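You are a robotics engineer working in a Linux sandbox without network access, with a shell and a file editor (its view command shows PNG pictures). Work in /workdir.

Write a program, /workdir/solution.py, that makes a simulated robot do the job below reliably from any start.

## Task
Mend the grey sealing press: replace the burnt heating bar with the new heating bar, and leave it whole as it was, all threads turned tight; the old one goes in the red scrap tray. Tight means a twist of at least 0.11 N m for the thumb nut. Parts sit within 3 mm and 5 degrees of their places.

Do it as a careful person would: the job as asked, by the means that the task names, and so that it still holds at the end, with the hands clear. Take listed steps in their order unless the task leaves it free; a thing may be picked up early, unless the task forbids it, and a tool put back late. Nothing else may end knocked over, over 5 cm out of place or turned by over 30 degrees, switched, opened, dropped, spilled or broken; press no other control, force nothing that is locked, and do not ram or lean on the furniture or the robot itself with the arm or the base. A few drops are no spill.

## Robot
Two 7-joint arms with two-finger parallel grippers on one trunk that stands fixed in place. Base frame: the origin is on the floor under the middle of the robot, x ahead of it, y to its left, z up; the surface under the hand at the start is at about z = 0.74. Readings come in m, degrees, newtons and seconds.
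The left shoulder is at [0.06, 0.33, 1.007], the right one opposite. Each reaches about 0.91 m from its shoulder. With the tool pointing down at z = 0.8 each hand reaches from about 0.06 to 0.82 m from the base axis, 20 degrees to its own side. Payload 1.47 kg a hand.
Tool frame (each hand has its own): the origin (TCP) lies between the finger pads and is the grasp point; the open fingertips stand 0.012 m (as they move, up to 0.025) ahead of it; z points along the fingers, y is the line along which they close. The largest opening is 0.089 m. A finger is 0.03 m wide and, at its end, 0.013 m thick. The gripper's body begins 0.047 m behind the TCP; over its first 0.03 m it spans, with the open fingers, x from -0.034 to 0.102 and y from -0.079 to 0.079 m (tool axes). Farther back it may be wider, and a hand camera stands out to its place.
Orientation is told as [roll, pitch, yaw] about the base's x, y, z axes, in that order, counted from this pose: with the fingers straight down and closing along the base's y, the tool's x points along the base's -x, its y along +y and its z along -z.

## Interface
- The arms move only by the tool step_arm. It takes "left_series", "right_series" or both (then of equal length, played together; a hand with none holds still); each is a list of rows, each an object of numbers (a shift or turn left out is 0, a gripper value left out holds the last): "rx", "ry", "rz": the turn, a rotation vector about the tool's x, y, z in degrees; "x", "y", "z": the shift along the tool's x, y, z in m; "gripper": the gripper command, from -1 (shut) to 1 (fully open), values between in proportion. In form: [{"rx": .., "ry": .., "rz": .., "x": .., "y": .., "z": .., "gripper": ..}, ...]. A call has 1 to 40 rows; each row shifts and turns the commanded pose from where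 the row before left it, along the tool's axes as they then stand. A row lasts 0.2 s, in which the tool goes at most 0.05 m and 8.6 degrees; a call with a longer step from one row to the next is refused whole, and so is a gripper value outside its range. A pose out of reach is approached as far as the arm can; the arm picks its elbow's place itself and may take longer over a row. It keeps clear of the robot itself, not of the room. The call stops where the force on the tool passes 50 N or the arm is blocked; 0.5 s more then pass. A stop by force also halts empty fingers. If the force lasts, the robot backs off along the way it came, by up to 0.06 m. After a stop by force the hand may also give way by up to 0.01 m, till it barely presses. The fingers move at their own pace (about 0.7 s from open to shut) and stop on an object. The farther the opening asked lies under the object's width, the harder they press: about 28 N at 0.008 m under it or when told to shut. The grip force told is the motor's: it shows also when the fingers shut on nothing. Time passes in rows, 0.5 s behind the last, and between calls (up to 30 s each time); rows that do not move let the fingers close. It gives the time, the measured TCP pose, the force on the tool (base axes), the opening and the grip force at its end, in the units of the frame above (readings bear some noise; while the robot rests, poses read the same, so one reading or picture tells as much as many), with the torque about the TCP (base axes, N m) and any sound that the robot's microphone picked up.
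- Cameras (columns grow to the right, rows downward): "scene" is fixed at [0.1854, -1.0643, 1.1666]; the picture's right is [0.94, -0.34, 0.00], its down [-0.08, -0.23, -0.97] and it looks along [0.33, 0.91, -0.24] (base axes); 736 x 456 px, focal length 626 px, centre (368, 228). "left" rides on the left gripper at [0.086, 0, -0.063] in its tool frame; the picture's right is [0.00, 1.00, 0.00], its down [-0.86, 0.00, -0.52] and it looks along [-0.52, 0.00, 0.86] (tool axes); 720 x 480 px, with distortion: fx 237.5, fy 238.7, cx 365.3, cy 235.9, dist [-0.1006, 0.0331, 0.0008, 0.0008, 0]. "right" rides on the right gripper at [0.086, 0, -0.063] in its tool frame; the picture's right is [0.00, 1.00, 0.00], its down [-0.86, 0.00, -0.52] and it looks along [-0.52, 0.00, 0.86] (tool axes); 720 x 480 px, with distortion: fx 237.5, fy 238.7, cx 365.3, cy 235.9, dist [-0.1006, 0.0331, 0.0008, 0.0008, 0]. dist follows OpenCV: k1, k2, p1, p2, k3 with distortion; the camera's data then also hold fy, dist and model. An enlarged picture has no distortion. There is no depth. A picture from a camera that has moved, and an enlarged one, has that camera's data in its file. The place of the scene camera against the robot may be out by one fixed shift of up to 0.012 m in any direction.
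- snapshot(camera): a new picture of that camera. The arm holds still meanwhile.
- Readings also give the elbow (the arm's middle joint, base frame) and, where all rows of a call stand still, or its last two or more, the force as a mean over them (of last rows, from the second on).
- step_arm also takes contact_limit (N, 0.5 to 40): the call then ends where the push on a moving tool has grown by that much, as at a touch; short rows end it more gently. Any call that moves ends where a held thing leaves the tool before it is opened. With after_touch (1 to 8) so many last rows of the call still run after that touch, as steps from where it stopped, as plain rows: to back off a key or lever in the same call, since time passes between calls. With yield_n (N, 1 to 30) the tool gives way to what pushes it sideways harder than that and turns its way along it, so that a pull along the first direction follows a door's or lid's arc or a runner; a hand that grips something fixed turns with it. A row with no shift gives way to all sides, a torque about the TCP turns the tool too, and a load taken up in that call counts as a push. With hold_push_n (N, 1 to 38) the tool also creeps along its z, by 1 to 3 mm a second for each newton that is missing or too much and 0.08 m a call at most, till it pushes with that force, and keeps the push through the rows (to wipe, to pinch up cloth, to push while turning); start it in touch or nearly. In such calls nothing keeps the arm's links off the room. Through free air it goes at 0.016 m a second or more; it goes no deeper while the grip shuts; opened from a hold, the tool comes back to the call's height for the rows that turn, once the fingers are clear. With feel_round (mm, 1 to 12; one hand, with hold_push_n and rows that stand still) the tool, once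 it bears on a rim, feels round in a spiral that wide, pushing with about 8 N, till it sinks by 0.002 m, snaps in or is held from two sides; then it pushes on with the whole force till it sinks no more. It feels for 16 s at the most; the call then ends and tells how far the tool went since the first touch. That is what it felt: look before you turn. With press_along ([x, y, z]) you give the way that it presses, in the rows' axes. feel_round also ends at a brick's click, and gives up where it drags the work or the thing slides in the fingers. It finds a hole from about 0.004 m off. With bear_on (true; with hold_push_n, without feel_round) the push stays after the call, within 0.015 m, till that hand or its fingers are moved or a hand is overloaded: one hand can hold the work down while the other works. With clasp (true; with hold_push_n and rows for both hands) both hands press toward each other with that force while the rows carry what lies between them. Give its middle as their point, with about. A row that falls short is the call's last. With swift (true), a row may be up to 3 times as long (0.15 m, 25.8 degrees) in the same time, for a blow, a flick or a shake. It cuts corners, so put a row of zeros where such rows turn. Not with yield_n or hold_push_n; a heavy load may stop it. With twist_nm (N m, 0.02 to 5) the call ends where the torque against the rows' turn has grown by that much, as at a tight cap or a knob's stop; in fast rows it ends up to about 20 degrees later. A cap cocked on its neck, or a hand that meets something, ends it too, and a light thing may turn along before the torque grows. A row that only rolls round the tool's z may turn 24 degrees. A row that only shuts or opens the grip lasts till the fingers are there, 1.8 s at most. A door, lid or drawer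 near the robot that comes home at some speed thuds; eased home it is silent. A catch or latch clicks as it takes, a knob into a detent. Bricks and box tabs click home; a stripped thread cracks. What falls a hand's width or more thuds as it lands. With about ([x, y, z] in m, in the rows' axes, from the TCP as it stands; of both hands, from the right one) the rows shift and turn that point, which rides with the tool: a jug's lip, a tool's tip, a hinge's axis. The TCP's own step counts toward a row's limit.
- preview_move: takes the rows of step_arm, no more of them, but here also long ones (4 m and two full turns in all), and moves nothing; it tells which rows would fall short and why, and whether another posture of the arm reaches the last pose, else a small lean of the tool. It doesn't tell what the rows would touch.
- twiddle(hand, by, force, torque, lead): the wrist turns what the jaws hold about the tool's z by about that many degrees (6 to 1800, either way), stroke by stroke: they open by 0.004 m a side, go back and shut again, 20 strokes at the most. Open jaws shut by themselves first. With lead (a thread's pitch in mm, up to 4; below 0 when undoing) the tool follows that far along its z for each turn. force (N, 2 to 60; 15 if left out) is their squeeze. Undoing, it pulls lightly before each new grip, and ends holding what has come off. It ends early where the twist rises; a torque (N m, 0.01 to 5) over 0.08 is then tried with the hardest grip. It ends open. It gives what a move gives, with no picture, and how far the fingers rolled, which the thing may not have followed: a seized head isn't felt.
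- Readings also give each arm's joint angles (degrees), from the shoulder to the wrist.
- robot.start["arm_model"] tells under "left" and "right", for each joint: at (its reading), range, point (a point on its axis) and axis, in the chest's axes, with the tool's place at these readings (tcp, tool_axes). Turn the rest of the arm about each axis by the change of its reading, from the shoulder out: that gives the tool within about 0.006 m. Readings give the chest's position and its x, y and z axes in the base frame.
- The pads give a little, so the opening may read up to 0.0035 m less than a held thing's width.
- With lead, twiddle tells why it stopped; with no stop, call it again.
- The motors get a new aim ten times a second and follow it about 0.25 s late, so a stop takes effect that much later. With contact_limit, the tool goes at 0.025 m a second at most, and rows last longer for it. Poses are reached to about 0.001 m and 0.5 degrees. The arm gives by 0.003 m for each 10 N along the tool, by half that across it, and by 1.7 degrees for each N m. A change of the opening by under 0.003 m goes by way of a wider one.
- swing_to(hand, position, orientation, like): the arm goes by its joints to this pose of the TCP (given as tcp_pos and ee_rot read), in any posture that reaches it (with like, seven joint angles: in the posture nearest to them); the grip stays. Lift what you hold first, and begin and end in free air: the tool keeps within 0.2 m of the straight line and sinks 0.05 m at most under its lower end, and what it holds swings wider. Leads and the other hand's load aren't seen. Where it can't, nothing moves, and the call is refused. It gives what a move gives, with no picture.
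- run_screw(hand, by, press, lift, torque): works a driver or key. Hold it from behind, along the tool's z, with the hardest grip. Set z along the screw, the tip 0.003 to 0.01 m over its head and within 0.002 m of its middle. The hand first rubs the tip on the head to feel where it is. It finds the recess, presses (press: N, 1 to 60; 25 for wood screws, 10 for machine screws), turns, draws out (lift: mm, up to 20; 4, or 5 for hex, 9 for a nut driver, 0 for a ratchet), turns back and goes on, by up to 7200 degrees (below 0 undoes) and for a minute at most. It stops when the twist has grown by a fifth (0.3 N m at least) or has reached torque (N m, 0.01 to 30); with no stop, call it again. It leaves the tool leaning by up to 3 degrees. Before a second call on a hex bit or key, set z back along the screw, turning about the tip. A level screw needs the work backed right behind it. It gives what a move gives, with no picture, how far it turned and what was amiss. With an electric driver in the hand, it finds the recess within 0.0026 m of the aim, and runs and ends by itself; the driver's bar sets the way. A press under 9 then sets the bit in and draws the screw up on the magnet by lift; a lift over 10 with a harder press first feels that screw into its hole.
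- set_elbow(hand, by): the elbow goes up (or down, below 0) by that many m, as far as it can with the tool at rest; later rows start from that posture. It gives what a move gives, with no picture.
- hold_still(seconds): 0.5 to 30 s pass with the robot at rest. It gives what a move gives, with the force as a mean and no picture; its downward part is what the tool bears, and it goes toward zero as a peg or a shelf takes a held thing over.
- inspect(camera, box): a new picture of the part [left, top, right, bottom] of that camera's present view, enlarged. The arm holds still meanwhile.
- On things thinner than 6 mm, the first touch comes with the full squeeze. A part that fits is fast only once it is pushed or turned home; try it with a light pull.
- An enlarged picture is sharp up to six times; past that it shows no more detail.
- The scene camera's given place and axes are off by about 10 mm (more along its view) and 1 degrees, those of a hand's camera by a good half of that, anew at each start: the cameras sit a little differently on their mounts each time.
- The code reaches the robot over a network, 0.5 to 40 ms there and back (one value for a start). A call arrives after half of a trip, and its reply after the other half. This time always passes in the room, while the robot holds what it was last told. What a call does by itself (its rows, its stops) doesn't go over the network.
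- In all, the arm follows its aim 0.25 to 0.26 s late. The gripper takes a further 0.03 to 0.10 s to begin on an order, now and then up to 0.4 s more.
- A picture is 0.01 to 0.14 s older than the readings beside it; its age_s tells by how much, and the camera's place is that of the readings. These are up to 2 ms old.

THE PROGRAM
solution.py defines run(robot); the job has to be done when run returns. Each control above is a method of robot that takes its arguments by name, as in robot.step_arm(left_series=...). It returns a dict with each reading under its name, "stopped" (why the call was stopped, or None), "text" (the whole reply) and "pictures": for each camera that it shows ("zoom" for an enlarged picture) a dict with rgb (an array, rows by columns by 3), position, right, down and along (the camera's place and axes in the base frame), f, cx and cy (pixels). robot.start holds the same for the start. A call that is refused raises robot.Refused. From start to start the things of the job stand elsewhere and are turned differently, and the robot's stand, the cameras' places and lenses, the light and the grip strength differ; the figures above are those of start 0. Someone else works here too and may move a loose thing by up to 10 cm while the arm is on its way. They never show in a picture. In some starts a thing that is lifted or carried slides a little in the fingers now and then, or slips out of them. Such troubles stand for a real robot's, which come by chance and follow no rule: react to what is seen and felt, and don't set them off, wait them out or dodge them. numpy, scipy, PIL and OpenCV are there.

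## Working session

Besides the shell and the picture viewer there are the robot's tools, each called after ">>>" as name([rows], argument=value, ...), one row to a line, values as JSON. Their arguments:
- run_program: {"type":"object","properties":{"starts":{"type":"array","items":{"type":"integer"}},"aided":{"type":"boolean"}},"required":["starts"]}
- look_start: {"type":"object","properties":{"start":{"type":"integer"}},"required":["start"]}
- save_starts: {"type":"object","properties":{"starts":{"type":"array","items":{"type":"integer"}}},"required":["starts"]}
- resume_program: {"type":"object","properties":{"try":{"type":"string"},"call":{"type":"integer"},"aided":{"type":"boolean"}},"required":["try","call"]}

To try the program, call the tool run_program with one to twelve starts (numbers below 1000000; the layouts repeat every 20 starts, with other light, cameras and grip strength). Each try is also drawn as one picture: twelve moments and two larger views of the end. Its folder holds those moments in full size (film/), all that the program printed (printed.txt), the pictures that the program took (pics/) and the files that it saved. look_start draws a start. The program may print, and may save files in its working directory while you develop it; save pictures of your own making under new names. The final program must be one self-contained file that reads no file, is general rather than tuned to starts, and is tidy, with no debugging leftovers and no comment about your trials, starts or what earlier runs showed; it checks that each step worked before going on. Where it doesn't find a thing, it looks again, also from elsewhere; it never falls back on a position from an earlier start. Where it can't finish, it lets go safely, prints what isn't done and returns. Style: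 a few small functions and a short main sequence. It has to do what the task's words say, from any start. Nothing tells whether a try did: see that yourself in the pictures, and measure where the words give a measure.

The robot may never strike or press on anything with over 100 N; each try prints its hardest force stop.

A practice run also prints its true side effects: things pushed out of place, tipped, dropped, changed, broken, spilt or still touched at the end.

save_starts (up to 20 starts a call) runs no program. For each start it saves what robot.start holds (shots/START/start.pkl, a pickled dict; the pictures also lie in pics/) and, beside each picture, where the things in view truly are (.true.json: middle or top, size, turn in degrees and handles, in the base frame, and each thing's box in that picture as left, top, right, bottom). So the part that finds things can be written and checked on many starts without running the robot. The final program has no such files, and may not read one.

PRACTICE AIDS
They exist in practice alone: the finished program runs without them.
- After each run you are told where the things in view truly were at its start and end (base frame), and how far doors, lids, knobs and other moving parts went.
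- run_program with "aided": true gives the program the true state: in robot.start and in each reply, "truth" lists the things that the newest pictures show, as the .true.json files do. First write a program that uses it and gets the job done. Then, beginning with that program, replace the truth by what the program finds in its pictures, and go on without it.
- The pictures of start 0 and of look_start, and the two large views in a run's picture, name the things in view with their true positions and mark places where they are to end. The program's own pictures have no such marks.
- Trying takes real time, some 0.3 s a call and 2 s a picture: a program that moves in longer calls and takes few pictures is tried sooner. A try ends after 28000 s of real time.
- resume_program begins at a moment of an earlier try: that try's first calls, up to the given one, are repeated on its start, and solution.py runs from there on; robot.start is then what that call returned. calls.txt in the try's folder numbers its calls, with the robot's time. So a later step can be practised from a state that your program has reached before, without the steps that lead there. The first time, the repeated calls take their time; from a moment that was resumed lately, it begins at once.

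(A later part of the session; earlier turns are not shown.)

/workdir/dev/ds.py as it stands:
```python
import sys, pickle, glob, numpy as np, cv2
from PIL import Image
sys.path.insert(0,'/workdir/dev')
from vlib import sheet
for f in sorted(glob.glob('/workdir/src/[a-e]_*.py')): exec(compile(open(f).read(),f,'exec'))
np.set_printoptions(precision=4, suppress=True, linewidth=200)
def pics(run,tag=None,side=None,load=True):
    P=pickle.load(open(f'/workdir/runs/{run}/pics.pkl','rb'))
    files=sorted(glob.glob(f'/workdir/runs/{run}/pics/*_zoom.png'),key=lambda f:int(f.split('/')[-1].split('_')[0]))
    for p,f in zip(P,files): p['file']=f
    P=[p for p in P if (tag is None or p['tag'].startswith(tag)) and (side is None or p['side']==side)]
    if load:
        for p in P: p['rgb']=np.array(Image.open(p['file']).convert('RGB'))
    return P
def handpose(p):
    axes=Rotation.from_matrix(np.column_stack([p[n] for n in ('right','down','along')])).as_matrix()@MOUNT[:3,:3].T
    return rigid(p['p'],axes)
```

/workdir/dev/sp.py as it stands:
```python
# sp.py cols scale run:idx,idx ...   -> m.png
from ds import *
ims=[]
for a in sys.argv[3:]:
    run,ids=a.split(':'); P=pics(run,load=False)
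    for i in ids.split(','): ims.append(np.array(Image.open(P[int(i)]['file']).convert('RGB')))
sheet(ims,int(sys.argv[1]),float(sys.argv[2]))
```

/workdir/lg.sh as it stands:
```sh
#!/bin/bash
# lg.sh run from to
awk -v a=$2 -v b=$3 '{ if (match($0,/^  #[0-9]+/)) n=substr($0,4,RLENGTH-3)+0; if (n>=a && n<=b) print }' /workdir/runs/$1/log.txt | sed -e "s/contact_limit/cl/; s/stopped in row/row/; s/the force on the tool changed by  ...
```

```bash
cd /workdir; cat ev.sh; ./ev.sh 031_start228 1080 1350 200 | cut -c1-220 | head -90
```

```text
#!/bin/bash
# ev.sh run from to [width]: events only
./lg.sh $1 $2 $3 ${4:-200} | grep -v '^ #[0-9]* t=' | grep -v "SWING\|^FIT [0-9]* [A-Z_]* flat\|STEP empty\|STEP choose" | sed -e 's/^FIT [0-9]* //; s/moved \[[^]]*\] //; s/press arm/arm/g; s/thumb nut/nut/g; s/heating bar/bar/g; s/cloth cover/cover/g; s/\[-*0\. -*0\. /[/g'
STEP put #1081 t=1630.8 ['left', '[602.8 56.3 804.] [105.3]']
PRINT INJECTED DROP after row 10
PRINT the arm slipped out of the left hand; trying again
STEP move #1086 t=1638.1 ['arm [573.5 7.5 872.9] [1.3 -1.1 100.1]']
ARM loose [587.4 20.9 867.1] [1.6 -1.1 92.7] agree [0.3, 0.15] [([0.603, 0.055, 0.798], 105.0, 0), ([0.512, 0.005, 0.773], -88.0, 171)]
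ARM loose [553.4 15.5 869.6] [0.3 -2.6 107.9] agree [0.31, 0.08] [([0.603, 0.055, 0.798], 105.0, 0), ([0.512, 0.005, 0.773], -88.0, 171)]
ARM loose [554.6 -0. 871.9] [0.7 -0.6 105.5] agree [0.5, 0.25] [([0.603, 0.055, 0.798], 105.0, 0), ([0.512, 0.005, 0.773], -88.0, 171)]
SEARCH arm [212, 213] 0.46 None [508 -18 740] 89 | 0.44 None [494 0 804] 89
ARM loose [502.7 -19. 740.5] [0.1 0. 92.3] agree [0.38, 0.02] [([0.603, 0.055, 0.798], 105.0, 0), ([0.512, 0.005, 0.773], -88.0, 171)]
ARM loose [509.6 -7.8 731.4] [0.7 -3.1 92.2] agree [0.79, 0.5] [([0.603, 0.055, 0.798], 105.0, 0), ([0.512, 0.005, 0.773], -88.0, 171)]
ARM loose [509.6 -7.8 731.4] [0.7 -3.1 92.2] agree [0.79, 0.5] [([0.603, 0.055, 0.798], 105.0, 0), ([0.512, 0.005, 0.773], -88.0, 171)]
SEARCH arm [212, 213] 0.44 None [494 0 804] 89 | 0.39 None [508 2 740] 89
ARM loose [490.4 -2.6 805.2] [-0. 0.4 91.5] agree [0.09, 0.0] [([0.603, 0.055, 0.798], 105.0, 0), ([0.512, 0.005, 0.773], -88.0, 171)]
ARM loose [480.3 -14. 810.6] [-0.1 1.4 97.5] agree [0.25, 0.02] [([0.603, 0.055, 0.798], 105.0, 0), ([0.512, 0.005, 0.773], -88.0, 171)]
ARM loose [482. 4.9 815.8] [-0.1 0.7 90.2] agree [0.42, 0.16] [([0.603, 0.055, 0.798], 105.0, 0), ([0.512, 0.005, 0.773], -88.0, 171)]
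SEARCH arm [212, 213] 1.03 180 [514 -8 752] 89 | 1.01 180 [516 -14 740] 89 | 0.92 180 [502 -20 804] 89
STEP peer #1111 t=1672.2 ['left', 'arm [573.5 7.5 872.9] [1.3 -1.1 100.1]', '[514. -8. 752.] [90.]']
HOME ARM/180 0.71 [515. -8.9 750.2] [0. 1.7 91.8] [218, 219, 220]
HOME ARM/180 0.30 [519.1 2.5 757.1] [0. 6.5 -92.3] [218, 219, 220]
HOME ARM/-90 0.32 [513.5 -5.3 752.1] [0. -5.2 92.] [218, 219, 220]
HOME ARM/-90 0.20 [531.9 1.9 765.1] [0. -5.4 -86.4] [218, 219, 220]
HOME ARM/90 0.27 [527.2 -16.3 807.6] [0. -30.5 83.8] [218, 219, 220]
HOME ARM/90 0.16 [550.4 -3.9 808.9] [0. -27.5 -86.6] [218, 219, 220]
PEER [515. -8.9 750.2] [0. 1.7 91.8] 180 [([0.512, 0.005, 0.773], -88.0, 171)]
ARM loose [512.9 -7.3 748.3] [0. 1. 92.5] agree [0.35, 0.38] [([0.603, 0.055, 0.798], 105.0, 0), ([0.512, 0.005, 0.773], -88.0, 171)]
ARM loose [513.7 -7.5 754.] [-0.1 2.7 92.7] agree [0.34, 0.29] [([0.603, 0.055, 0.798], 105.0, 0), ([0.512, 0.005, 0.773], -88.0, 171)]
ARM loose [510. -8.1 729.3] [1.3 -2.8 92.1] agree [0.9, 0.51] [([0.603, 0.055, 0.798], 105.0, 0), ([0.512, 0.005, 0.773], -88.0, 171)]
STEP pick #1126 t=1701.4 ['right', 'arm lie 180 [515. -8.9 750.2] [0. 1.7 91.8]', '[515. -7.7 790.1] [0. -1.7 -88.2]']
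STEP lay_aside #1134 t=1721.1 ['right', 'arm lie 180 [515. -8.9 750.2] [0. 1.7 91.8]']
STEP hand_over #1134 t=1721.1 ['right']
PRINT the arm slipped out of the right hand; trying again
STEP move #1138 t=1725.7 ['arm lie 180 [513.8 -8.6 904.7] [180. 1.7 91.9]']
STEP peer #1138 t=1725.7 ['left', 'arm lie 180 [513.8 -8.6 904.7] [180. 1.7 91.9]', '[513.8 -8.6 904.7] [180. 1.7 91.9]']
HOME ARM/180 0.17 [530.8 5. 905.] [0. 11.6 82.8] [223, 224, 225]
HOME ARM/180 0.10 [540.5 -64. 896.] [0. 7.6 -108.8] [223, 224, 225]
HOME ARM/-90 0.12 [507.6 -67.2 840.3] [-0. 28.2 50.4] [223, 224, 225]
HOME ARM/-90 0.15 [546.9 47.9 844.6] [0. 24.8 -73.6] [223, 224, 225]
HOME ARM/90 0.10 [524.3 -35.9 848.7] [0. 22.4 75.8] [223, 224, 225]
HOME ARM/90 0.14 [563.1 49.9 843.7] [0. 23.3 -83.3] [223, 224, 225]
PEER [513.8 -8.6 904.7] [180. 1.7 91.9] None [([0.543, 0.006, 0.77], -80.0, 66)]
SEARCH arm [226, 227] 0.84 None [542 -10 740] 96 | 0.58 None [518 -22 804] 96
ARM loose [535.2 -9.2 741.6] [0.3 -2. 99.2] agree [0.66, 0.62] [([0.603, 0.055, 0.798], 106.0, 0), ([0.543, 0.006, 0.77], -80.0, 66)]
ARM loose [535.2 -9.1 741.6] [0.3 -2.1 99.3] agree [0.66, 0.61] [([0.603, 0.055, 0.798], 106.0, 0), ([0.543, 0.006, 0.77], -80.0, 66)]
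ARM loose [535.2 -9.2 741.6] [0.3 -2. 99.2] agree [0.66, 0.61] [([0.603, 0.055, 0.798], 106.0, 0), ([0.543, 0.006, 0.77], -80.0, 66)]
SEARCH arm [226, 227] 0.58 None [532 10 740] 99 | 0.58 None [518 -22 804] 96
ARM loose [532.5 9.4 739.7] [0.2 -1.1 99.2] agree [0.52, 0.0] [([0.603, 0.055, 0.798], 106.0, 0), ([0.543, 0.006, 0.77], -80.0, 66)]
ARM loose [535.7 12. 731.5] [-0.2 -2. 100.1] agree [0.65, 0.01] [([0.603, 0.055, 0.798], 106.0, 0), ([0.543, 0.006, 0.77], -80.0, 66)]
ARM loose [538.7 -5.2 731.2] [-0.2 -2.5 100.1] agree [0.75, 0.77] [([0.603, 0.055, 0.798], 106.0, 0), ([0.543, 0.006, 0.77], -80.0, 66)]
SEARCH arm [226, 227] 0.77 -90 [552 -12 752] 99 | 0.73 -90 [558 -20 740] 99 | 0.65 -90 [546 -14 770] 99
STEP peer #1167 t=1772.3 ['left', 'arm lie 180 [513.8 -8.6 904.7] [180. 1.7 91.9]', '[552. -12. 752.] [99.]']
HOME ARM/180 0.42 [485.6 25. 749.9] [0. 4.1 120.3] [232, 233, 234]
HOME ARM/180 0.33 [491.9 -16.4 786.3] [0. -18. -73.9] [232, 233, 234]
HOME ARM/-90 0.67 [551.4 -8.8 749.8] [0. -2.3 99.1] [232, 233, 234]
HOME ARM/-90 0.34 [535.2 43.7 751.6] [0. 0.8 -80.9] [232, 233, 234]
HOME ARM/90 0.51 [536.5 -9.2 749.7] [0. -4.2 95.8] [232, 233, 234]
HOME ARM/90 0.18 [574.7 18.6 759.4] [0. -2. -78.2] [232, 233, 234]
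PEER [551.4 -8.8 749.8] [0. -2.3 99.1] -90 [([0.543, 0.006, 0.77], -80.0, 66)]
ARM loose [550.5 -9.6 748.3] [0.1 -2.4 100.3] agree [0.29, 0.19] [([0.603, 0.055, 0.798], 106.0, 0), ([0.543, 0.006, 0.77], -80.0, 66)]
ARM loose [549.5 -6.5 743.5] [0. -3.4 100.2] agree [0.26, 0.38] [([0.603, 0.055, 0.798], 106.0, 0), ([0.543, 0.006, 0.77], -80.0, 66)]
ARM loose [550.5 -26.2 775.9] [-0.4 2. 100.4] agree [0.36, 0.29] [([0.603, 0.055, 0.798], 106.0, 0), ([0.543, 0.006, 0.77], -80.0, 66)]
STEP rake #1182 t=1803.3 ['arm lie -90 [551.4 -8.8 749.8] [0. -2.3 99.1]']
STEP peer #1190 t=1819.6 ['left', 'arm lie -90 [553.7 -21.6 749.8] [0. -2.3 99.1]', '[553.7 -21.6 749.8] [0. -2.3 99.1]']
HOME ARM/180 0.40 [496.6 -0.1 746.1] [0. 2.3 117.8] [237, 238, 239]
HOME ARM/180 0.32 [473.2 -22.1 770.9] [-0. -12.4 -81.9] [237, 238, 239]
HOME ARM/-90 0.67 [550.7 -7.1 748.6] [0. -3.6 99.1] [237, 238, 239]
HOME ARM/-90 0.33 [536.1 46.1 747.4] [0. 1.3 -80.7] [237, 238, 239]
HOME ARM/90 0.51 [537.1 -10. 749.8] [0. -3.8 96.1] [237, 238, 239]
HOME ARM/90 0.25 [554.6 7. 754.8] [0. 2.4 -83.6] [237, 238, 239]
PEER [550.7 -7.1 748.6] [0. -3.6 99.1] -90 [([0.543, 0.006, 0.77], -80.0, 66)]
ARM loose [549.5 -6.1 744.8] [0. -4.3 100.1] agree [0.24, 0.42] [([0.603, 0.055, 0.798], 106.0, 0), ([0.543, 0.006, 0.77], -80.0, 66)]
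ARM loose [547.6 -6.5 745.3] [0.1 -4.2 100.] agree [0.23, 0.49] [([0.603, 0.055, 0.798], 106.0, 0), ([0.543, 0.006, 0.77], -80.0, 66)]
ARM loose [551. -25.2 778.1] [-0.4 1.3 99.9] agree [0.37, 0.31] [([0.603, 0.055, 0.798], 106.0, 0), ([0.543, 0.006, 0.77], -80.0, 66)]
STEP pick #1207 t=1849.0 ['right', 'arm lie -90 [550.7 -7.1 748.6] [0. -3.6 99.1]', '[551.1 -9.9 794.5] [0. 3.6 -80.9]']
PRINT the fingers met something on their way down; trying again
STEP move #1217 t=1868.4 ['arm lie -90 [550.7 -7.1 748.6] [0. -3.6 99.1]']
STEP peer #1217 t=1868.4 ['left', 'arm lie -90 [550.7 -7.1 748.6] [0. -3.6 99.1]', '[550.7 -7.1 748.6] [0. -3.6 99.1]']
HOME ARM/180 0.33 [501.8 -0.3 754.1] [0. -1.4 115.1] [242, 243, 244]
HOME ARM/180 0.32 [470.3 -20.3 772.6] [0. -13.6 -83.1] [242, 243, 244]
HOME ARM/-90 0.68 [551.2 -8.5 750.1] [0. -2.7 99.3] [242, 243, 244]
HOME ARM/-90 0.31 [540.7 14.7 755.6] [0. 2.1 -80.2] [242, 243, 244]
HOME ARM/90 0.52 [536.9 -9.5 749.] [0. -3.9 95.9] [242, 243, 244]
HOME ARM/90 0.22 [587.6 18.8 757.8] [0. 2.8 -74.5] [242, 243, 244]
PEER [551.2 -8.5 750.1] [0. -2.7 99.3] -90 [([0.543, 0.006, 0.77], -80.0, 66)]
ARM loose [549.8 -6.2 744.6] [-0.1 -3.7 100.1] agree [0.28, 0.38] [([0.603, 0.055, 0.798], 106.0, 0), ([0.543, 0.006, 0.77], -80.0, 66)]
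ARM loose [549.7 -6.2 744.4] [-0. -3.7 100.1] agree [0.28, 0.39] [([0.603, 0.055, 0.798], 106.0, 0), ([0.543, 0.006, 0.77], -80.0, 66)]
ARM loose [551. -26.3 777.3] [-0.4 1.7 99.7] agree [0.37, 0.31] [([0.603, 0.055, 0.798], 106.0, 0), ([0.543, 0.006, 0.77], -80.0, 66)]
STEP pick #1234 t=1898.8 ['right', 'arm lie -90 [551.2 -8.5 750.1] [0. -2.7 99.3]', '[554.7 -30. 789.1] [0. 2.7 -80.7]']
PRINT the fingers met something on their way down; trying again
STEP move #1244 t=1919.8 ['arm lie -90 [551.2 -8.5 750.1] [0. -2.7 99.3]']
STEP peer #1244 t=1919.8 ['left', 'arm lie -90 [551.2 -8.5 750.1] [0. -2.7 99.3]', '[551.2 -8.5 750.1] [0. -2.7 99.3]']
```

```bash
cd /workdir; ./lg.sh 031_start226 890 1000 230 | cut -c1-230 | grep -v "^FIT" | head -90
```

```text
 #892 t=1352.0 l 2 p=[0.6914 0.0543 0.8995] r=[0. 0.1 80.4] F=[0.6 0.1 0.8] Tz=0.03 w=0.0887 q=[14.9 52.5 18.2] 
 #895 t=1354.7 l 4 p=[0.5474 -0.0115 0.8992] r=[-0.3 -0.2 87.2] F=[0.5 0.9 -0.6] Tz=0.01 w=0.0887 q=[17.9 28.9 21.4] 
 #899 t=1356.7 l 2 p=[0.6088 -0.0161 0.9006] r=[-0.1 0. 87.1] F=[0.1 -0.4 0.1] Tz=-0.01 w=0.0887 q=[19.3 40.6 19.6] 
 #903 t=1359.4 l 3 p=[0.634 0.0633 0.9013] r=[-0.1 0. 80.3] F=[0.3 0.1 -0.7] Tz=0.02 w=0.0887 q=[10.6 36.8 20.2] 
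 #906 t=1361.4 l 2 p=[0.6936 0.0537 0.9019] r=[0. 0. 80.3] F=[-0.4 0.4 0.] Tz=0.0 w=0.0887 q=[15.2 53.3 18.1] 
STEP pick #908 t=1362.4 ['left', 'press arm [705.1 95.1 740.] [0. -0. 80.3]', '[705.1 95.1 780.] [0. -0. 80.3]']
 #909 t=1363.7 l 2 p=[0.7044 0.0953 0.8999] r=[-0.1 0. 80.3] F=[-0.8 -0.4 0.1] Tz=-0.01 w=0.0887 q=[11. 51.2 18.] 
 #910 t=1364.8 l 1 g p=[0.7046 0.0958 0.9001] r=[-0.1 0. 80.3] F=[0.6 -0.3 0.5] Tz=-0.01 w=0.0446 q=[11. 51.2 18.] 
 #911 t=1369.2 l 10 {'cl': 10} p=[0.7047 0.0959 0.804] r=[-0.1 -0.1 80.3] F=[0. -0.1 0.5] Tz=0.03 w=0.0446 q=[10.3 55.6 17.1] 
 #912 t=1369.9 l 1 p=[0.7047 0.0958 0.8045] r=[-0.1 0. 80.3] F=[0.4 -0.3 0.8] Tz=0.04 w=0.0446 q=[10.3 55.5 17.1] 
 #913 t=1371.4 l 7 {'cl': 6} p=[0.7061 0.0955 0.7984] r=[-0.4 0. 80.3] F=[1. 1.4 0.7] Tz=0.0 w=0.045 q=[10.4 56.2 16.9] STOP row 5 (left hand): force
PRINT the fingers met something on their way down; trying again
 #914 t=1372.3 l 1 g p=[0.7051 0.0951 0.7973] r=[0. -0.4 80.3] F=[-0.9 0.2 0.1] Tz=-0.01 w=0.0568 q=[10.7 56.4 16.8] 
 #915 t=1374.0 l 6 p=[0.7057 0.0937 0.8988] r=[0.3 0.1 80.3] F=[-0.3 0. -0.1] Tz=0.01 w=0.0568 q=[11.6 52.4 17.8] 
 #916 t=1375.2 l 1 g p=[0.7066 0.0943 0.8996] r=[0.3 0.1 80.3] F=[0.3 0.3 0.2] Tz=-0.05 w=0.0887 q=[11.6 52.6 17.7] 
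 #917 t=1375.9 r 1 g p=[0.3621 -0.4528 1.0591] r=[0.2 0.1 -59.9] F=[-0.4 0. 0.2] Tz=0.0 w=0.0889 q=[0. -31.6 -16.9] 
STEP move #917 t=1375.9 ['press arm [705.1 95.1 740.] [0. -0. 80.3]']
 #918 t=1376.8 l 2 p=[0.6335 0.0637 0.9] r=[0.1 0. 80.4] F=[0. -0.3 0.4] Tz=0.0 w=0.0887 q=[10.7 36.9 20.] 
 #921 t=1378.8 l 2 p=[0.6923 0.0538 0.8994] r=[0.3 0.1 80.3] F=[-0.3 -0.1 0.] Tz=0.01 w=0.0887 q=[15.2 53.6 18.1] 
 #924 t=1384.1 l 17 p=[0.5202 0.1999 1.0813] r=[0.1 0.2 0.2] F=[-0.2 0.1 0.3] Tz=0.01 w=0.0887 q=[-4. 0.1 19.8] 
 #926 t=1387.8 r 10 p=[0.5215 -0.2013 1.0785] r=[0.3 0.1 -0.1] F=[-0.7 0.4 -0.5] Tz=0.01 w=0.0889 q=[22. 0.1 -6.6] 
SEARCH press arm [156, 157] 0.69 None [716 38 740] 78 | 0.40 None [666 80 804] 81
 #930 t=1394.7 r 10 p=[0.3615 -0.4512 1.061] r=[0.3 0. -60.] F=[0.6 0.2 1.4] Tz=-0.02 w=0.0889 q=[1.6 -32.2 -17.8] 
 #931 t=1398.0 l 14 p=[0.6138 0.0234 0.9014] r=[0.5 0. 78.] F=[0.5 0.5 -0.3] Tz=0.01 w=0.0887 q=[14.3 37.5 20.9] 
 #934 t=1400.0 l 2 p=[0.6727 0.011 0.901] r=[0.3 0. 78.] F=[0.3 0.5 0.1] Tz=-0.01 w=0.0887 q=[19. 53.9 18.7] 
 #937 t=1402.9 l 4 p=[0.5475 -0.0115 0.8998] r=[0. -0.3 87.1] F=[-0.7 0.5 0.7] Tz=-0.01 w=0.0887 q=[18.1 29.1 21.2] 
 #941 t=1404.9 l 2 p=[0.6077 -0.0156 0.9005] r=[-0.1 0. 87.1] F=[0.1 -0.4 0.1] Tz=-0.01 w=0.0887 q=[19.3 40.3 19.5] 
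 #945 t=1407.5 l 1 p=[0.6145 0.0258 0.8989] r=[-0.1 0.1 80.6] F=[-0.7 -0.1 1.1] Tz=0.02 w=0.0887 q=[14.1 36.9 20.6] 
 #948 t=1409.7 l 2 p=[0.6735 0.0144 0.8999] r=[0. 0.1 80.6] F=[0.1 0.1 0.] Tz=0.02 w=0.0887 q=[18.5 52.9 18.5] 
STEP pick #950 t=1410.7 ['left', 'press arm [715.7 38.5 740.] [0. -0. 80.5]', '[715.7 38.5 774.] [0. -0. 80.5]']
 #951 t=1412.2 l 2 p=[0.7042 0.0329 0.8996] r=[0. 0. 80.4] F=[0.4 -0.5 0.3] Tz=0.02 w=0.0887 q=[21.7 68. 15.6] ['left hand out of reach, approached as far as the arm can: row 2 (row 2: the arm is stretched; short by 0.013 m and 0.
PRINT the left hand fell short: out of reach; trying again
 #952 t=1412.9 l 1 g p=[0.7038 0.0327 0.8994] r=[0.1 -0.1 80.4] F=[-0.5 -0.3 0.5] Tz=0.02 w=0.0887 q=[21.7 68. 15.6] 
 #953 t=1413.6 r 1 g p=[0.3621 -0.4512 1.0606] r=[0.3 0. -59.9] F=[-0.3 -0.8 0.1] Tz=0.02 w=0.0889 q=[1.6 -32.1 -17.8] 
STEP move #953 t=1413.6 ['press arm [715.7 38.5 740.] [0. -0. 80.5]']
 #954 t=1415.1 l 3 p=[0.6129 0.0233 0.9008] r=[-0.1 0. 80.5] F=[-0.1 -0.5 0.4] Tz=0.02 w=0.0887 q=[20.2 35.7 12.3] 
 #957 t=1417.3 l 2 p=[0.672 0.0128 0.8977] r=[0.3 -0.1 80.9] F=[-0.9 0. -1.1] Tz=0.0 w=0.0881 q=[22.2 52.5 11.] 
 #960 t=1420.2 l 4 p=[0.5478 -0.0115 0.9004] r=[-0.2 0.1 87.3] F=[-0.3 0.1 0.6] Tz=0.05 w=0.0889 q=[24.3 27.8 13.2] 
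 #964 t=1422.2 l 2 p=[0.6087 -0.0151 0.9003] r=[0.1 0.1 87.3] F=[-0.2 -0.2 -0.1] Tz=0.03 w=0.0889 q=[24.1 39.7 12.] 
 #968 t=1425.4 l 1 p=[0.6129 0.0216 0.8986] r=[0.1 -0.1 80.5] F=[0. 0. 0.3] Tz=0.02 w=0.0889 q=[19.9 36.3 13.] 
 #971 t=1428.1 l 2 p=[0.6724 0.0145 0.8995] r=[0.1 -0.1 80.6] F=[-0.1 0.4 0.9] Tz=-0.02 w=0.0889 q=[21.6 52.1 11.8] 
STEP pick #973 t=1429.2 ['left', 'press arm [715.7 38.5 740.] [0. -0. 80.6]', '[715.7 38.5 780.] [0. -0. 80.6]']
 #974 t=1430.4 l 2 p=[0.7046 0.0333 0.8997] r=[0. 0.1 80.6] F=[0.1 -0.5 0.6] Tz=0.02 w=0.0889 q=[22.4 66.9 10.5] ['left hand out of reach, approached as far as the arm can: row 2 (row 2: the arm is stretched; short by 0.011 m and 
PRINT the left hand fell short: out of reach; trying again
 #975 t=1431.2 l 1 g p=[0.7044 0.0333 0.8996] r=[0. 0. 80.6] F=[0.5 0.8 -0.5] Tz=0.0 w=0.0889 q=[22.5 66.8 10.5] 
 #976 t=1431.9 r 1 g p=[0.3621 -0.4512 1.0606] r=[0.3 0. -59.9] F=[0.5 -0.3 -0.2] Tz=0.02 w=0.0889 q=[1.7 -32.1 -17.8] 
STEP move #976 t=1431.9 ['press arm [715.7 38.5 740.] [0. -0. 80.6]']
 #977 t=1433.3 l 3 p=[0.6142 0.0245 0.8995] r=[0. -0.1 80.6] F=[-0.3 0.6 -0.5] Tz=0.0 w=0.0889 q=[23. 35.7 8.2] 
 #980 t=1435.4 l 2 p=[0.6724 0.0124 0.9004] r=[0.1 0. 80.5] F=[0.1 -0.2 -0.5] Tz=-0.01 w=0.0889 q=[23.9 52.3 7.5] 
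 #983 t=1438.9 l 4 p=[0.5493 -0.0142 0.8998] r=[-0.2 0. 87.2] F=[-0.7 -0.6 0.3] Tz=0.01 w=0.0889 q=[27.8 28.2 9.1] 
 #987 t=1441.0 l 2 p=[0.6101 -0.0152 0.9001] r=[0.1 0. 87.3] F=[0.1 0.7 -0.4] Tz=0.03 w=0.0889 q=[26.6 39.6 8.3] 
 #991 t=1443.8 l 1 p=[0.6149 0.0219 0.9009] r=[0. -0.1 80.6] F=[1.1 -0.4 0.8] Tz=0.0 w=0.0889 q=[22.5 36.1 9.2] 
 #994 t=1446.6 l 2 p=[0.6745 0.0135 0.9012] r=[0. -0.1 80.6] F=[0. 0.2 0.3] Tz=0.0 w=0.0889 q=[23.4 52.8 8.4] 
STEP pick #996 t=1447.6 ['left', 'press arm [716. 38.6 740.] [-0. -0. 80.5]', '[716. 38.6 786.] [-0. -0. 80.5]']
 #997 t=1448.9 l 2 p=[0.7049 0.035 0.9001] r=[0. -0.1 80.6] F=[0.6 0. 0.8] Tz=-0.02 w=0.0889 q=[22.9 65.9 7.5] ['left hand out of reach, approached as far as the arm can: row 2 (row 2: the arm is stretched; short by 0.011 m and 0.
PRINT the left hand fell short: out of reach; trying again
 #998 t=1449.6 l 1 g p=[0.705 0.0352 0.9004] r=[0. -0.1 80.6] F=[0.3 0.5 -0.7] Tz=0.02 w=0.0889 q=[22.9 66. 7.5] 
 #999 t=1450.4 r 1 g p=[0.3621 -0.4513 1.0606] r=[0.3 0. -59.9] F=[-0.3 0.9 -0.4] Tz=0.03 w=0.0889 q=[1.7 -32.1 -17.8] 
STEP move #999 t=1450.4 ['press arm [716. 38.6 740.] [-0. -0. 80.5]']
 #1000 t=1451.8 l 3 p=[0.6139 0.0239 0.8991] r=[0. -0.1 80.6] F=[-0.7 -1.3 -0.8] Tz=0.02 w=0.0889 q=[24.6 35.6 6.1] 
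```

View /workdir/runs/031_start228/film.png

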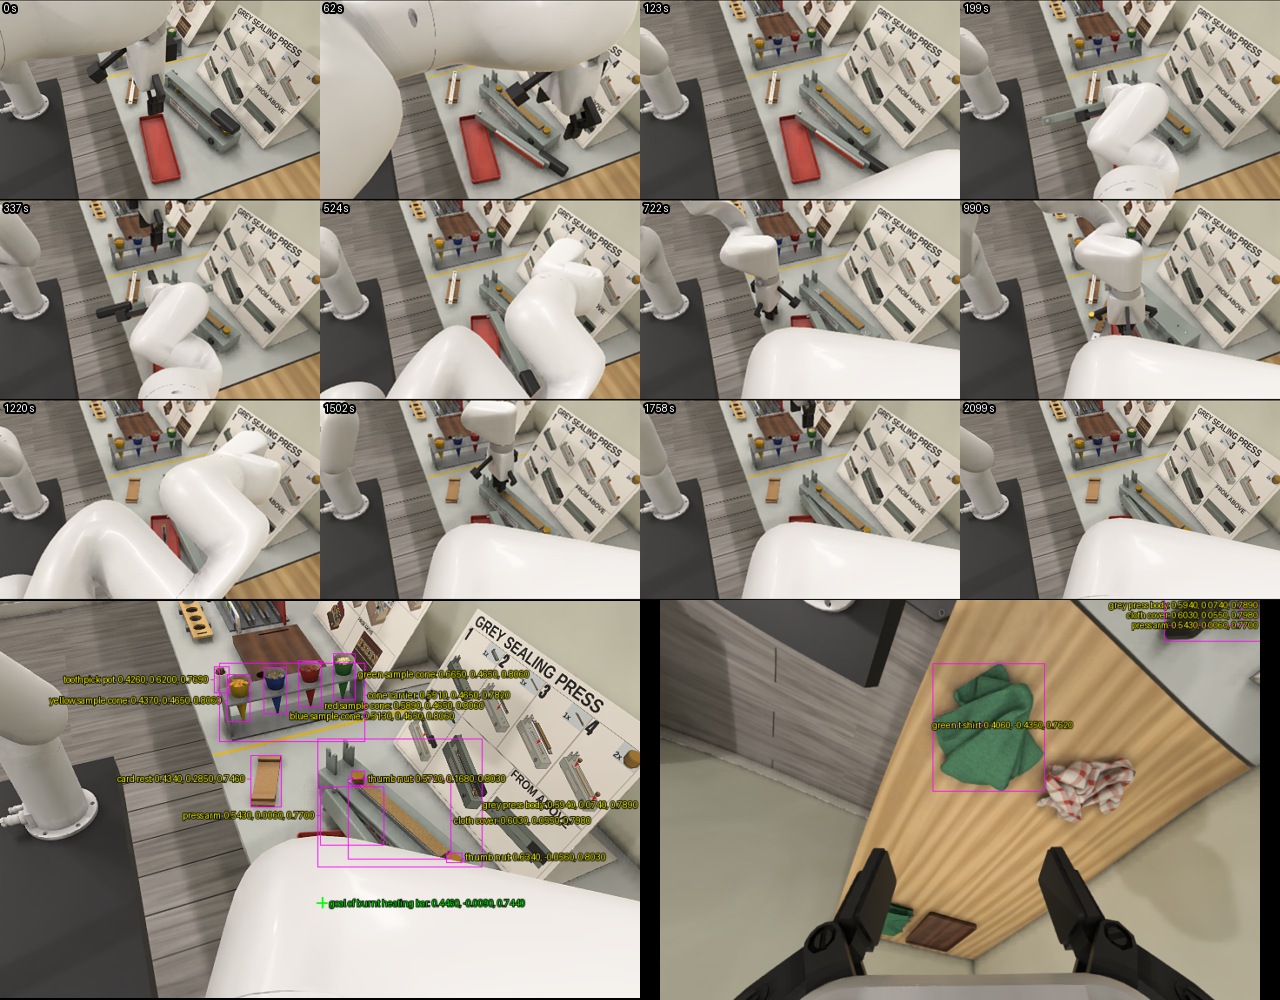

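```bash
cd /workdir; ./lg.sh 031_start228 1126 1139 230 | cut -c1-230 | grep -v "^FIT\|^HOME"; echo; ./lg.sh 031_start228 1181 1191 230 | cut -c1-230 | grep -v "^FIT\|^HOME"; echo;  ./lg.sh 031_start228 1207 1350 230 | cut -c1-200 | grep  "STOP\|STEP pick\|STEP rake"; cd dev; python sp.py 3 0.6 031_start228:232,233,234,242,243,244
```

```text
 #1127 t=1705.4 l 16 p=[0.3593 0.4505 1.0581] r=[-0.2 0.1 60.3] F=[0.8 -0.9 -0.7] Tz=0.01 w=0.0885 q=[-12.3 -31. -7.5] 
 #1128 t=1709.4 r 13 p=[0.5145 -0.0085 0.9001] r=[-0.2 -1.8 -88.1] F=[0.1 -0.4 -0.1] Tz=0.03 w=0.0884 q=[-1.5 27.5 44.2] 
 #1129 t=1711.3 r 1 g p=[0.5149 -0.0077 0.9] r=[-0.2 -1.8 -88.1] F=[-1.1 0.1 0.2] Tz=0.0 w=0.0499 q=[-1.3 27.7 44.1] 
 #1130 t=1715.3 r 9 {'cl': 10} p=[0.5144 -0.0076 0.814] r=[-0.3 -1.8 -88.1] F=[0.5 -0.2 -0.1] Tz=0.01 w=0.0499 q=[0.8 35.2 40.5] 
 #1131 t=1716.0 r 1 p=[0.5143 -0.0074 0.8144] r=[-0.2 -1.8 -88.1] F=[-0.4 -0.3 -0.3] Tz=0.01 w=0.0499 q=[0.7 35.2 40.5] 
 #1132 t=1718.0 r 7 {'cl': 6} p=[0.5152 -0.0075 0.7891] r=[-0.2 -1.8 -88.1] F=[-0.1 0.1 -0.5] Tz=0.03 w=0.0499 q=[2.1 37.8 38.7] 
 #1133 t=1719.1 r 1 g p=[0.5139 -0.007 0.79] r=[-0.5 -1.9 -87.4] F=[-3. 0. 1.6] Tz=0.31 w=0.0309 q=[2. 37.9 38.9] 
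 #1134 t=1721.1 r 7 {'cl': 14} p=[0.5145 -0.0081 0.809] r=[-0.2 -1.8 -88.1] F=[0.4 0.2 -1.3] Tz=-0.01 w=0.0314 q=[1.1 35.6 39.9] 
STEP lay_aside #1134 t=1721.1 ['right', 'press arm lie 180 [515. -8.9 750.2] [0. 1.7 91.8]']
STEP hand_over #1134 t=1721.1 ['right']
 #1135 t=1722.6 r 5 p=[0.5138 -0.008 0.8996] r=[0. -1.7 -88.1] F=[0. 0.1 -0.2] Tz=-0.02 w=0.0001 q=[-1.6 27.4 44.4] 
PRINT the press arm slipped out of the right hand; trying again
 #1136 t=1723.4 l 1 g p=[0.3596 0.4503 1.058] r=[-0.2 0.1 60.3] F=[0.7 -0.5 -0.5] Tz=0.01 w=0.0885 q=[-12.3 -30.9 -7.4] STOP row 1 (right hand): the held thing left the tool; the commanded pose is now the 
 #1137 t=1724.5 r 1 g p=[0.5137 -0.0076 0.8999] r=[-0.1 -1.8 -88.1] F=[0.1 0.7 0.8] Tz=-0.01 w=0.0249 q=[-1.5 27.4 44.4] 
 #1138 t=1725.7 r 1 g p=[0.5138 -0.0076 0.8999] r=[-0.1 -1.8 -88.1] F=[0.3 -0.5 -0.2] Tz=-0.02 w=0.0888 q=[-1.5 27.4 44.4] 
STEP move #1138 t=1725.7 ['press arm lie 180 [513.8 -8.6 904.7] [180. 1.7 91.9]']
STEP peer #1138 t=1725.7 ['left', 'press arm lie 180 [513.8 -8.6 904.7] [180. 1.7 91.9]', '[513.8 -8.6 904.7] [180. 1.7 91.9]']
 #1139 t=1729.6 r 13 p=[0.3605 -0.4485 1.0601] r=[0. 0. -60.3] F=[0. -0.8 -0.1] Tz=-0.02 w=0.0888 q=[-29.4 -30.7 6.] 

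 #1183 t=1807.5 l 15 p=[0.5124 0.1959 0.8999] r=[-0.3 -0.1 9.4] F=[-0.2 0.1 -0.4] Tz=-0.01 w=0.0885 q=[-27.2 6.7 44.6] 
 #1184 t=1808.9 l 1 g p=[0.5126 0.1962 0.8999] r=[-0.2 -0.1 9.4] F=[-0.4 0. 0.1] Tz=0.02 w=0.0001 q=[-27.2 6.7 44.6] 
 #1185 t=1812.3 l 8 {'cl': 6} p=[0.5113 0.1976 0.8264] r=[-0.2 -0.1 9.4] F=[0.5 0.2 -0.3] Tz=0.03 w=0.0001 q=[-27.1 16.6 44.2] 
 #1186 t=1814.3 l 18 {'cl': 3} p=[0.5119 0.1978 0.8164] r=[-0.2 -0.1 9.4] F=[-0.3 0.7 0.4] Tz=-0.01 w=0.0001 q=[-26.3 18.1 43.2] STOP row 7 (left hand): force
 #1187 t=1815.1 l 1 p=[0.5119 0.1978 0.8163] r=[-0.2 -0.2 9.4] F=[-1.4 1.1 5.3] Tz=0.0 w=0.0001 q=[-26.3 18.1 43.1] 
 #1188 t=1816.7 l 40 {'cl': 10} p=[0.5145 0.1848 0.8165] r=[0. -0.5 9.1] F=[0.4 -1.9 2.6] Tz=-0.05 w=0.0001 q=[-24.3 19.2 42.8] STOP row 5 (left hand): force
 #1189 t=1818.2 l 5 p=[0.5142 0.187 0.897] r=[0.2 -0.1 9.1] F=[0.1 -0.5 0.1] Tz=0.0 w=0.0001 q=[-28.9 8.8 47.9] 
 #1190 t=1819.6 l 1 g p=[0.5145 0.187 0.8971] r=[0.2 -0.1 9.1] F=[0. 0.6 -0.2] Tz=0.0 w=0.0888 q=[-28.9 8.8 47.9] 
STEP peer #1190 t=1819.6 ['left', 'press arm lie -90 [553.7 -21.6 749.8] [0. -2.3 99.1]', '[553.7 -21.6 749.8] [0. -2.3 99.1]']
 #1191 t=1822.3 l 11 p=[0.3599 0.4521 1.0591] r=[0.3 0.3 60.3] F=[0.5 -0.3 0.8] Tz=-0.01 w=0.0888 q=[-46.9 -32.1 18.7] 

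 #1213 t=1864.2 r 7 {'cl': 6} p=[0.5511 -0.0109 0.8145] r=[0.4 3.3 -80.9] F=[-0.5 0.2 -0.1] Tz=-0.04 w=0.0555 q=[2. 36.7 35.4] STOP row 4 (right hand): force
STEP pick #1234 t=1898.8 ['right', 'press arm lie -90 [551.2 -8.5 750.1] [0. -2.7 99.3]', '[554.7 -30. 789.1] [0. 2.7 -80.7]']
 #1240 t=1915.6 r 7 {'cl': 6} p=[0.5538 -0.0292 0.8144] r=[0.2 2.7 -80.8] F=[-1.3 0.3 1.8] Tz=0.01 w=0.0563 q=[-0.4 36. 36.1] STOP row 3 (right hand): force
STEP pick #1262 t=1952.9 ['right', 'press arm lie -90 [551.3 -8.4 748.7] [0. -2.9 99.1]', '[551.6 -10.4 788.7] [0. 2.9 -80.9]']
 #1268 t=1967.9 r 7 {'cl': 6} p=[0.5554 -0.0096 0.8137] r=[0.7 2.8 -81.1] F=[-0.7 -1.1 2.1] Tz=0.0 w=0.0561 q=[1.3 38.1 36.8] STOP row 4 (right hand): force
STEP pick #1288 t=1993.0 ['right', 'press arm lie -90 [551.3 -9.4 749.5] [-0. -3.2 99.2]', '[548.5 8.1 790.6] [0. 3.2 -80.8]']
 #1294 t=2009.0 r 7 {'cl': 6} p=[0.5493 0.0085 0.8145] r=[0.3 3.2 -81.1] F=[-0.4 -0.2 0.2] Tz=-0.01 w=0.056 q=[2.5 39.4 37.9] STOP row 3 (right hand): force
STEP pick #1314 t=2032.9 ['right', 'press arm lie -90 [551.2 -8.3 750.] [0. -3.4 99.2]', '[554.8 -30.7 794.7] [0. 3.4 -80.8]']
 #1322 t=2050.4 r 7 {'cl': 6} p=[0.5554 -0.031 0.8143] r=[0.4 3.3 -80.5] F=[-0.7 -0.2 3.] Tz=0.03 w=0.0564 q=[-2.5 36.6 38.1] STOP row 5 (right hand): force
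STEP pick #1342 t=2074.9 ['right', 'press arm lie -90 [551. -8. 749.5] [0. -4.2 99.1]', '[548.4 8.4 796.9] [0. 4.2 -80.9]']
 #1348 t=2091.1 r 7 {'cl': 6} p=[0.5484 0.0085 0.8148] r=[0. 4.1 -80.9] F=[-1.2 0.5 1.7] Tz=0.01 w=0.0561 q=[1.2 39.8 39.2] STOP row 5 (right hand): force
```

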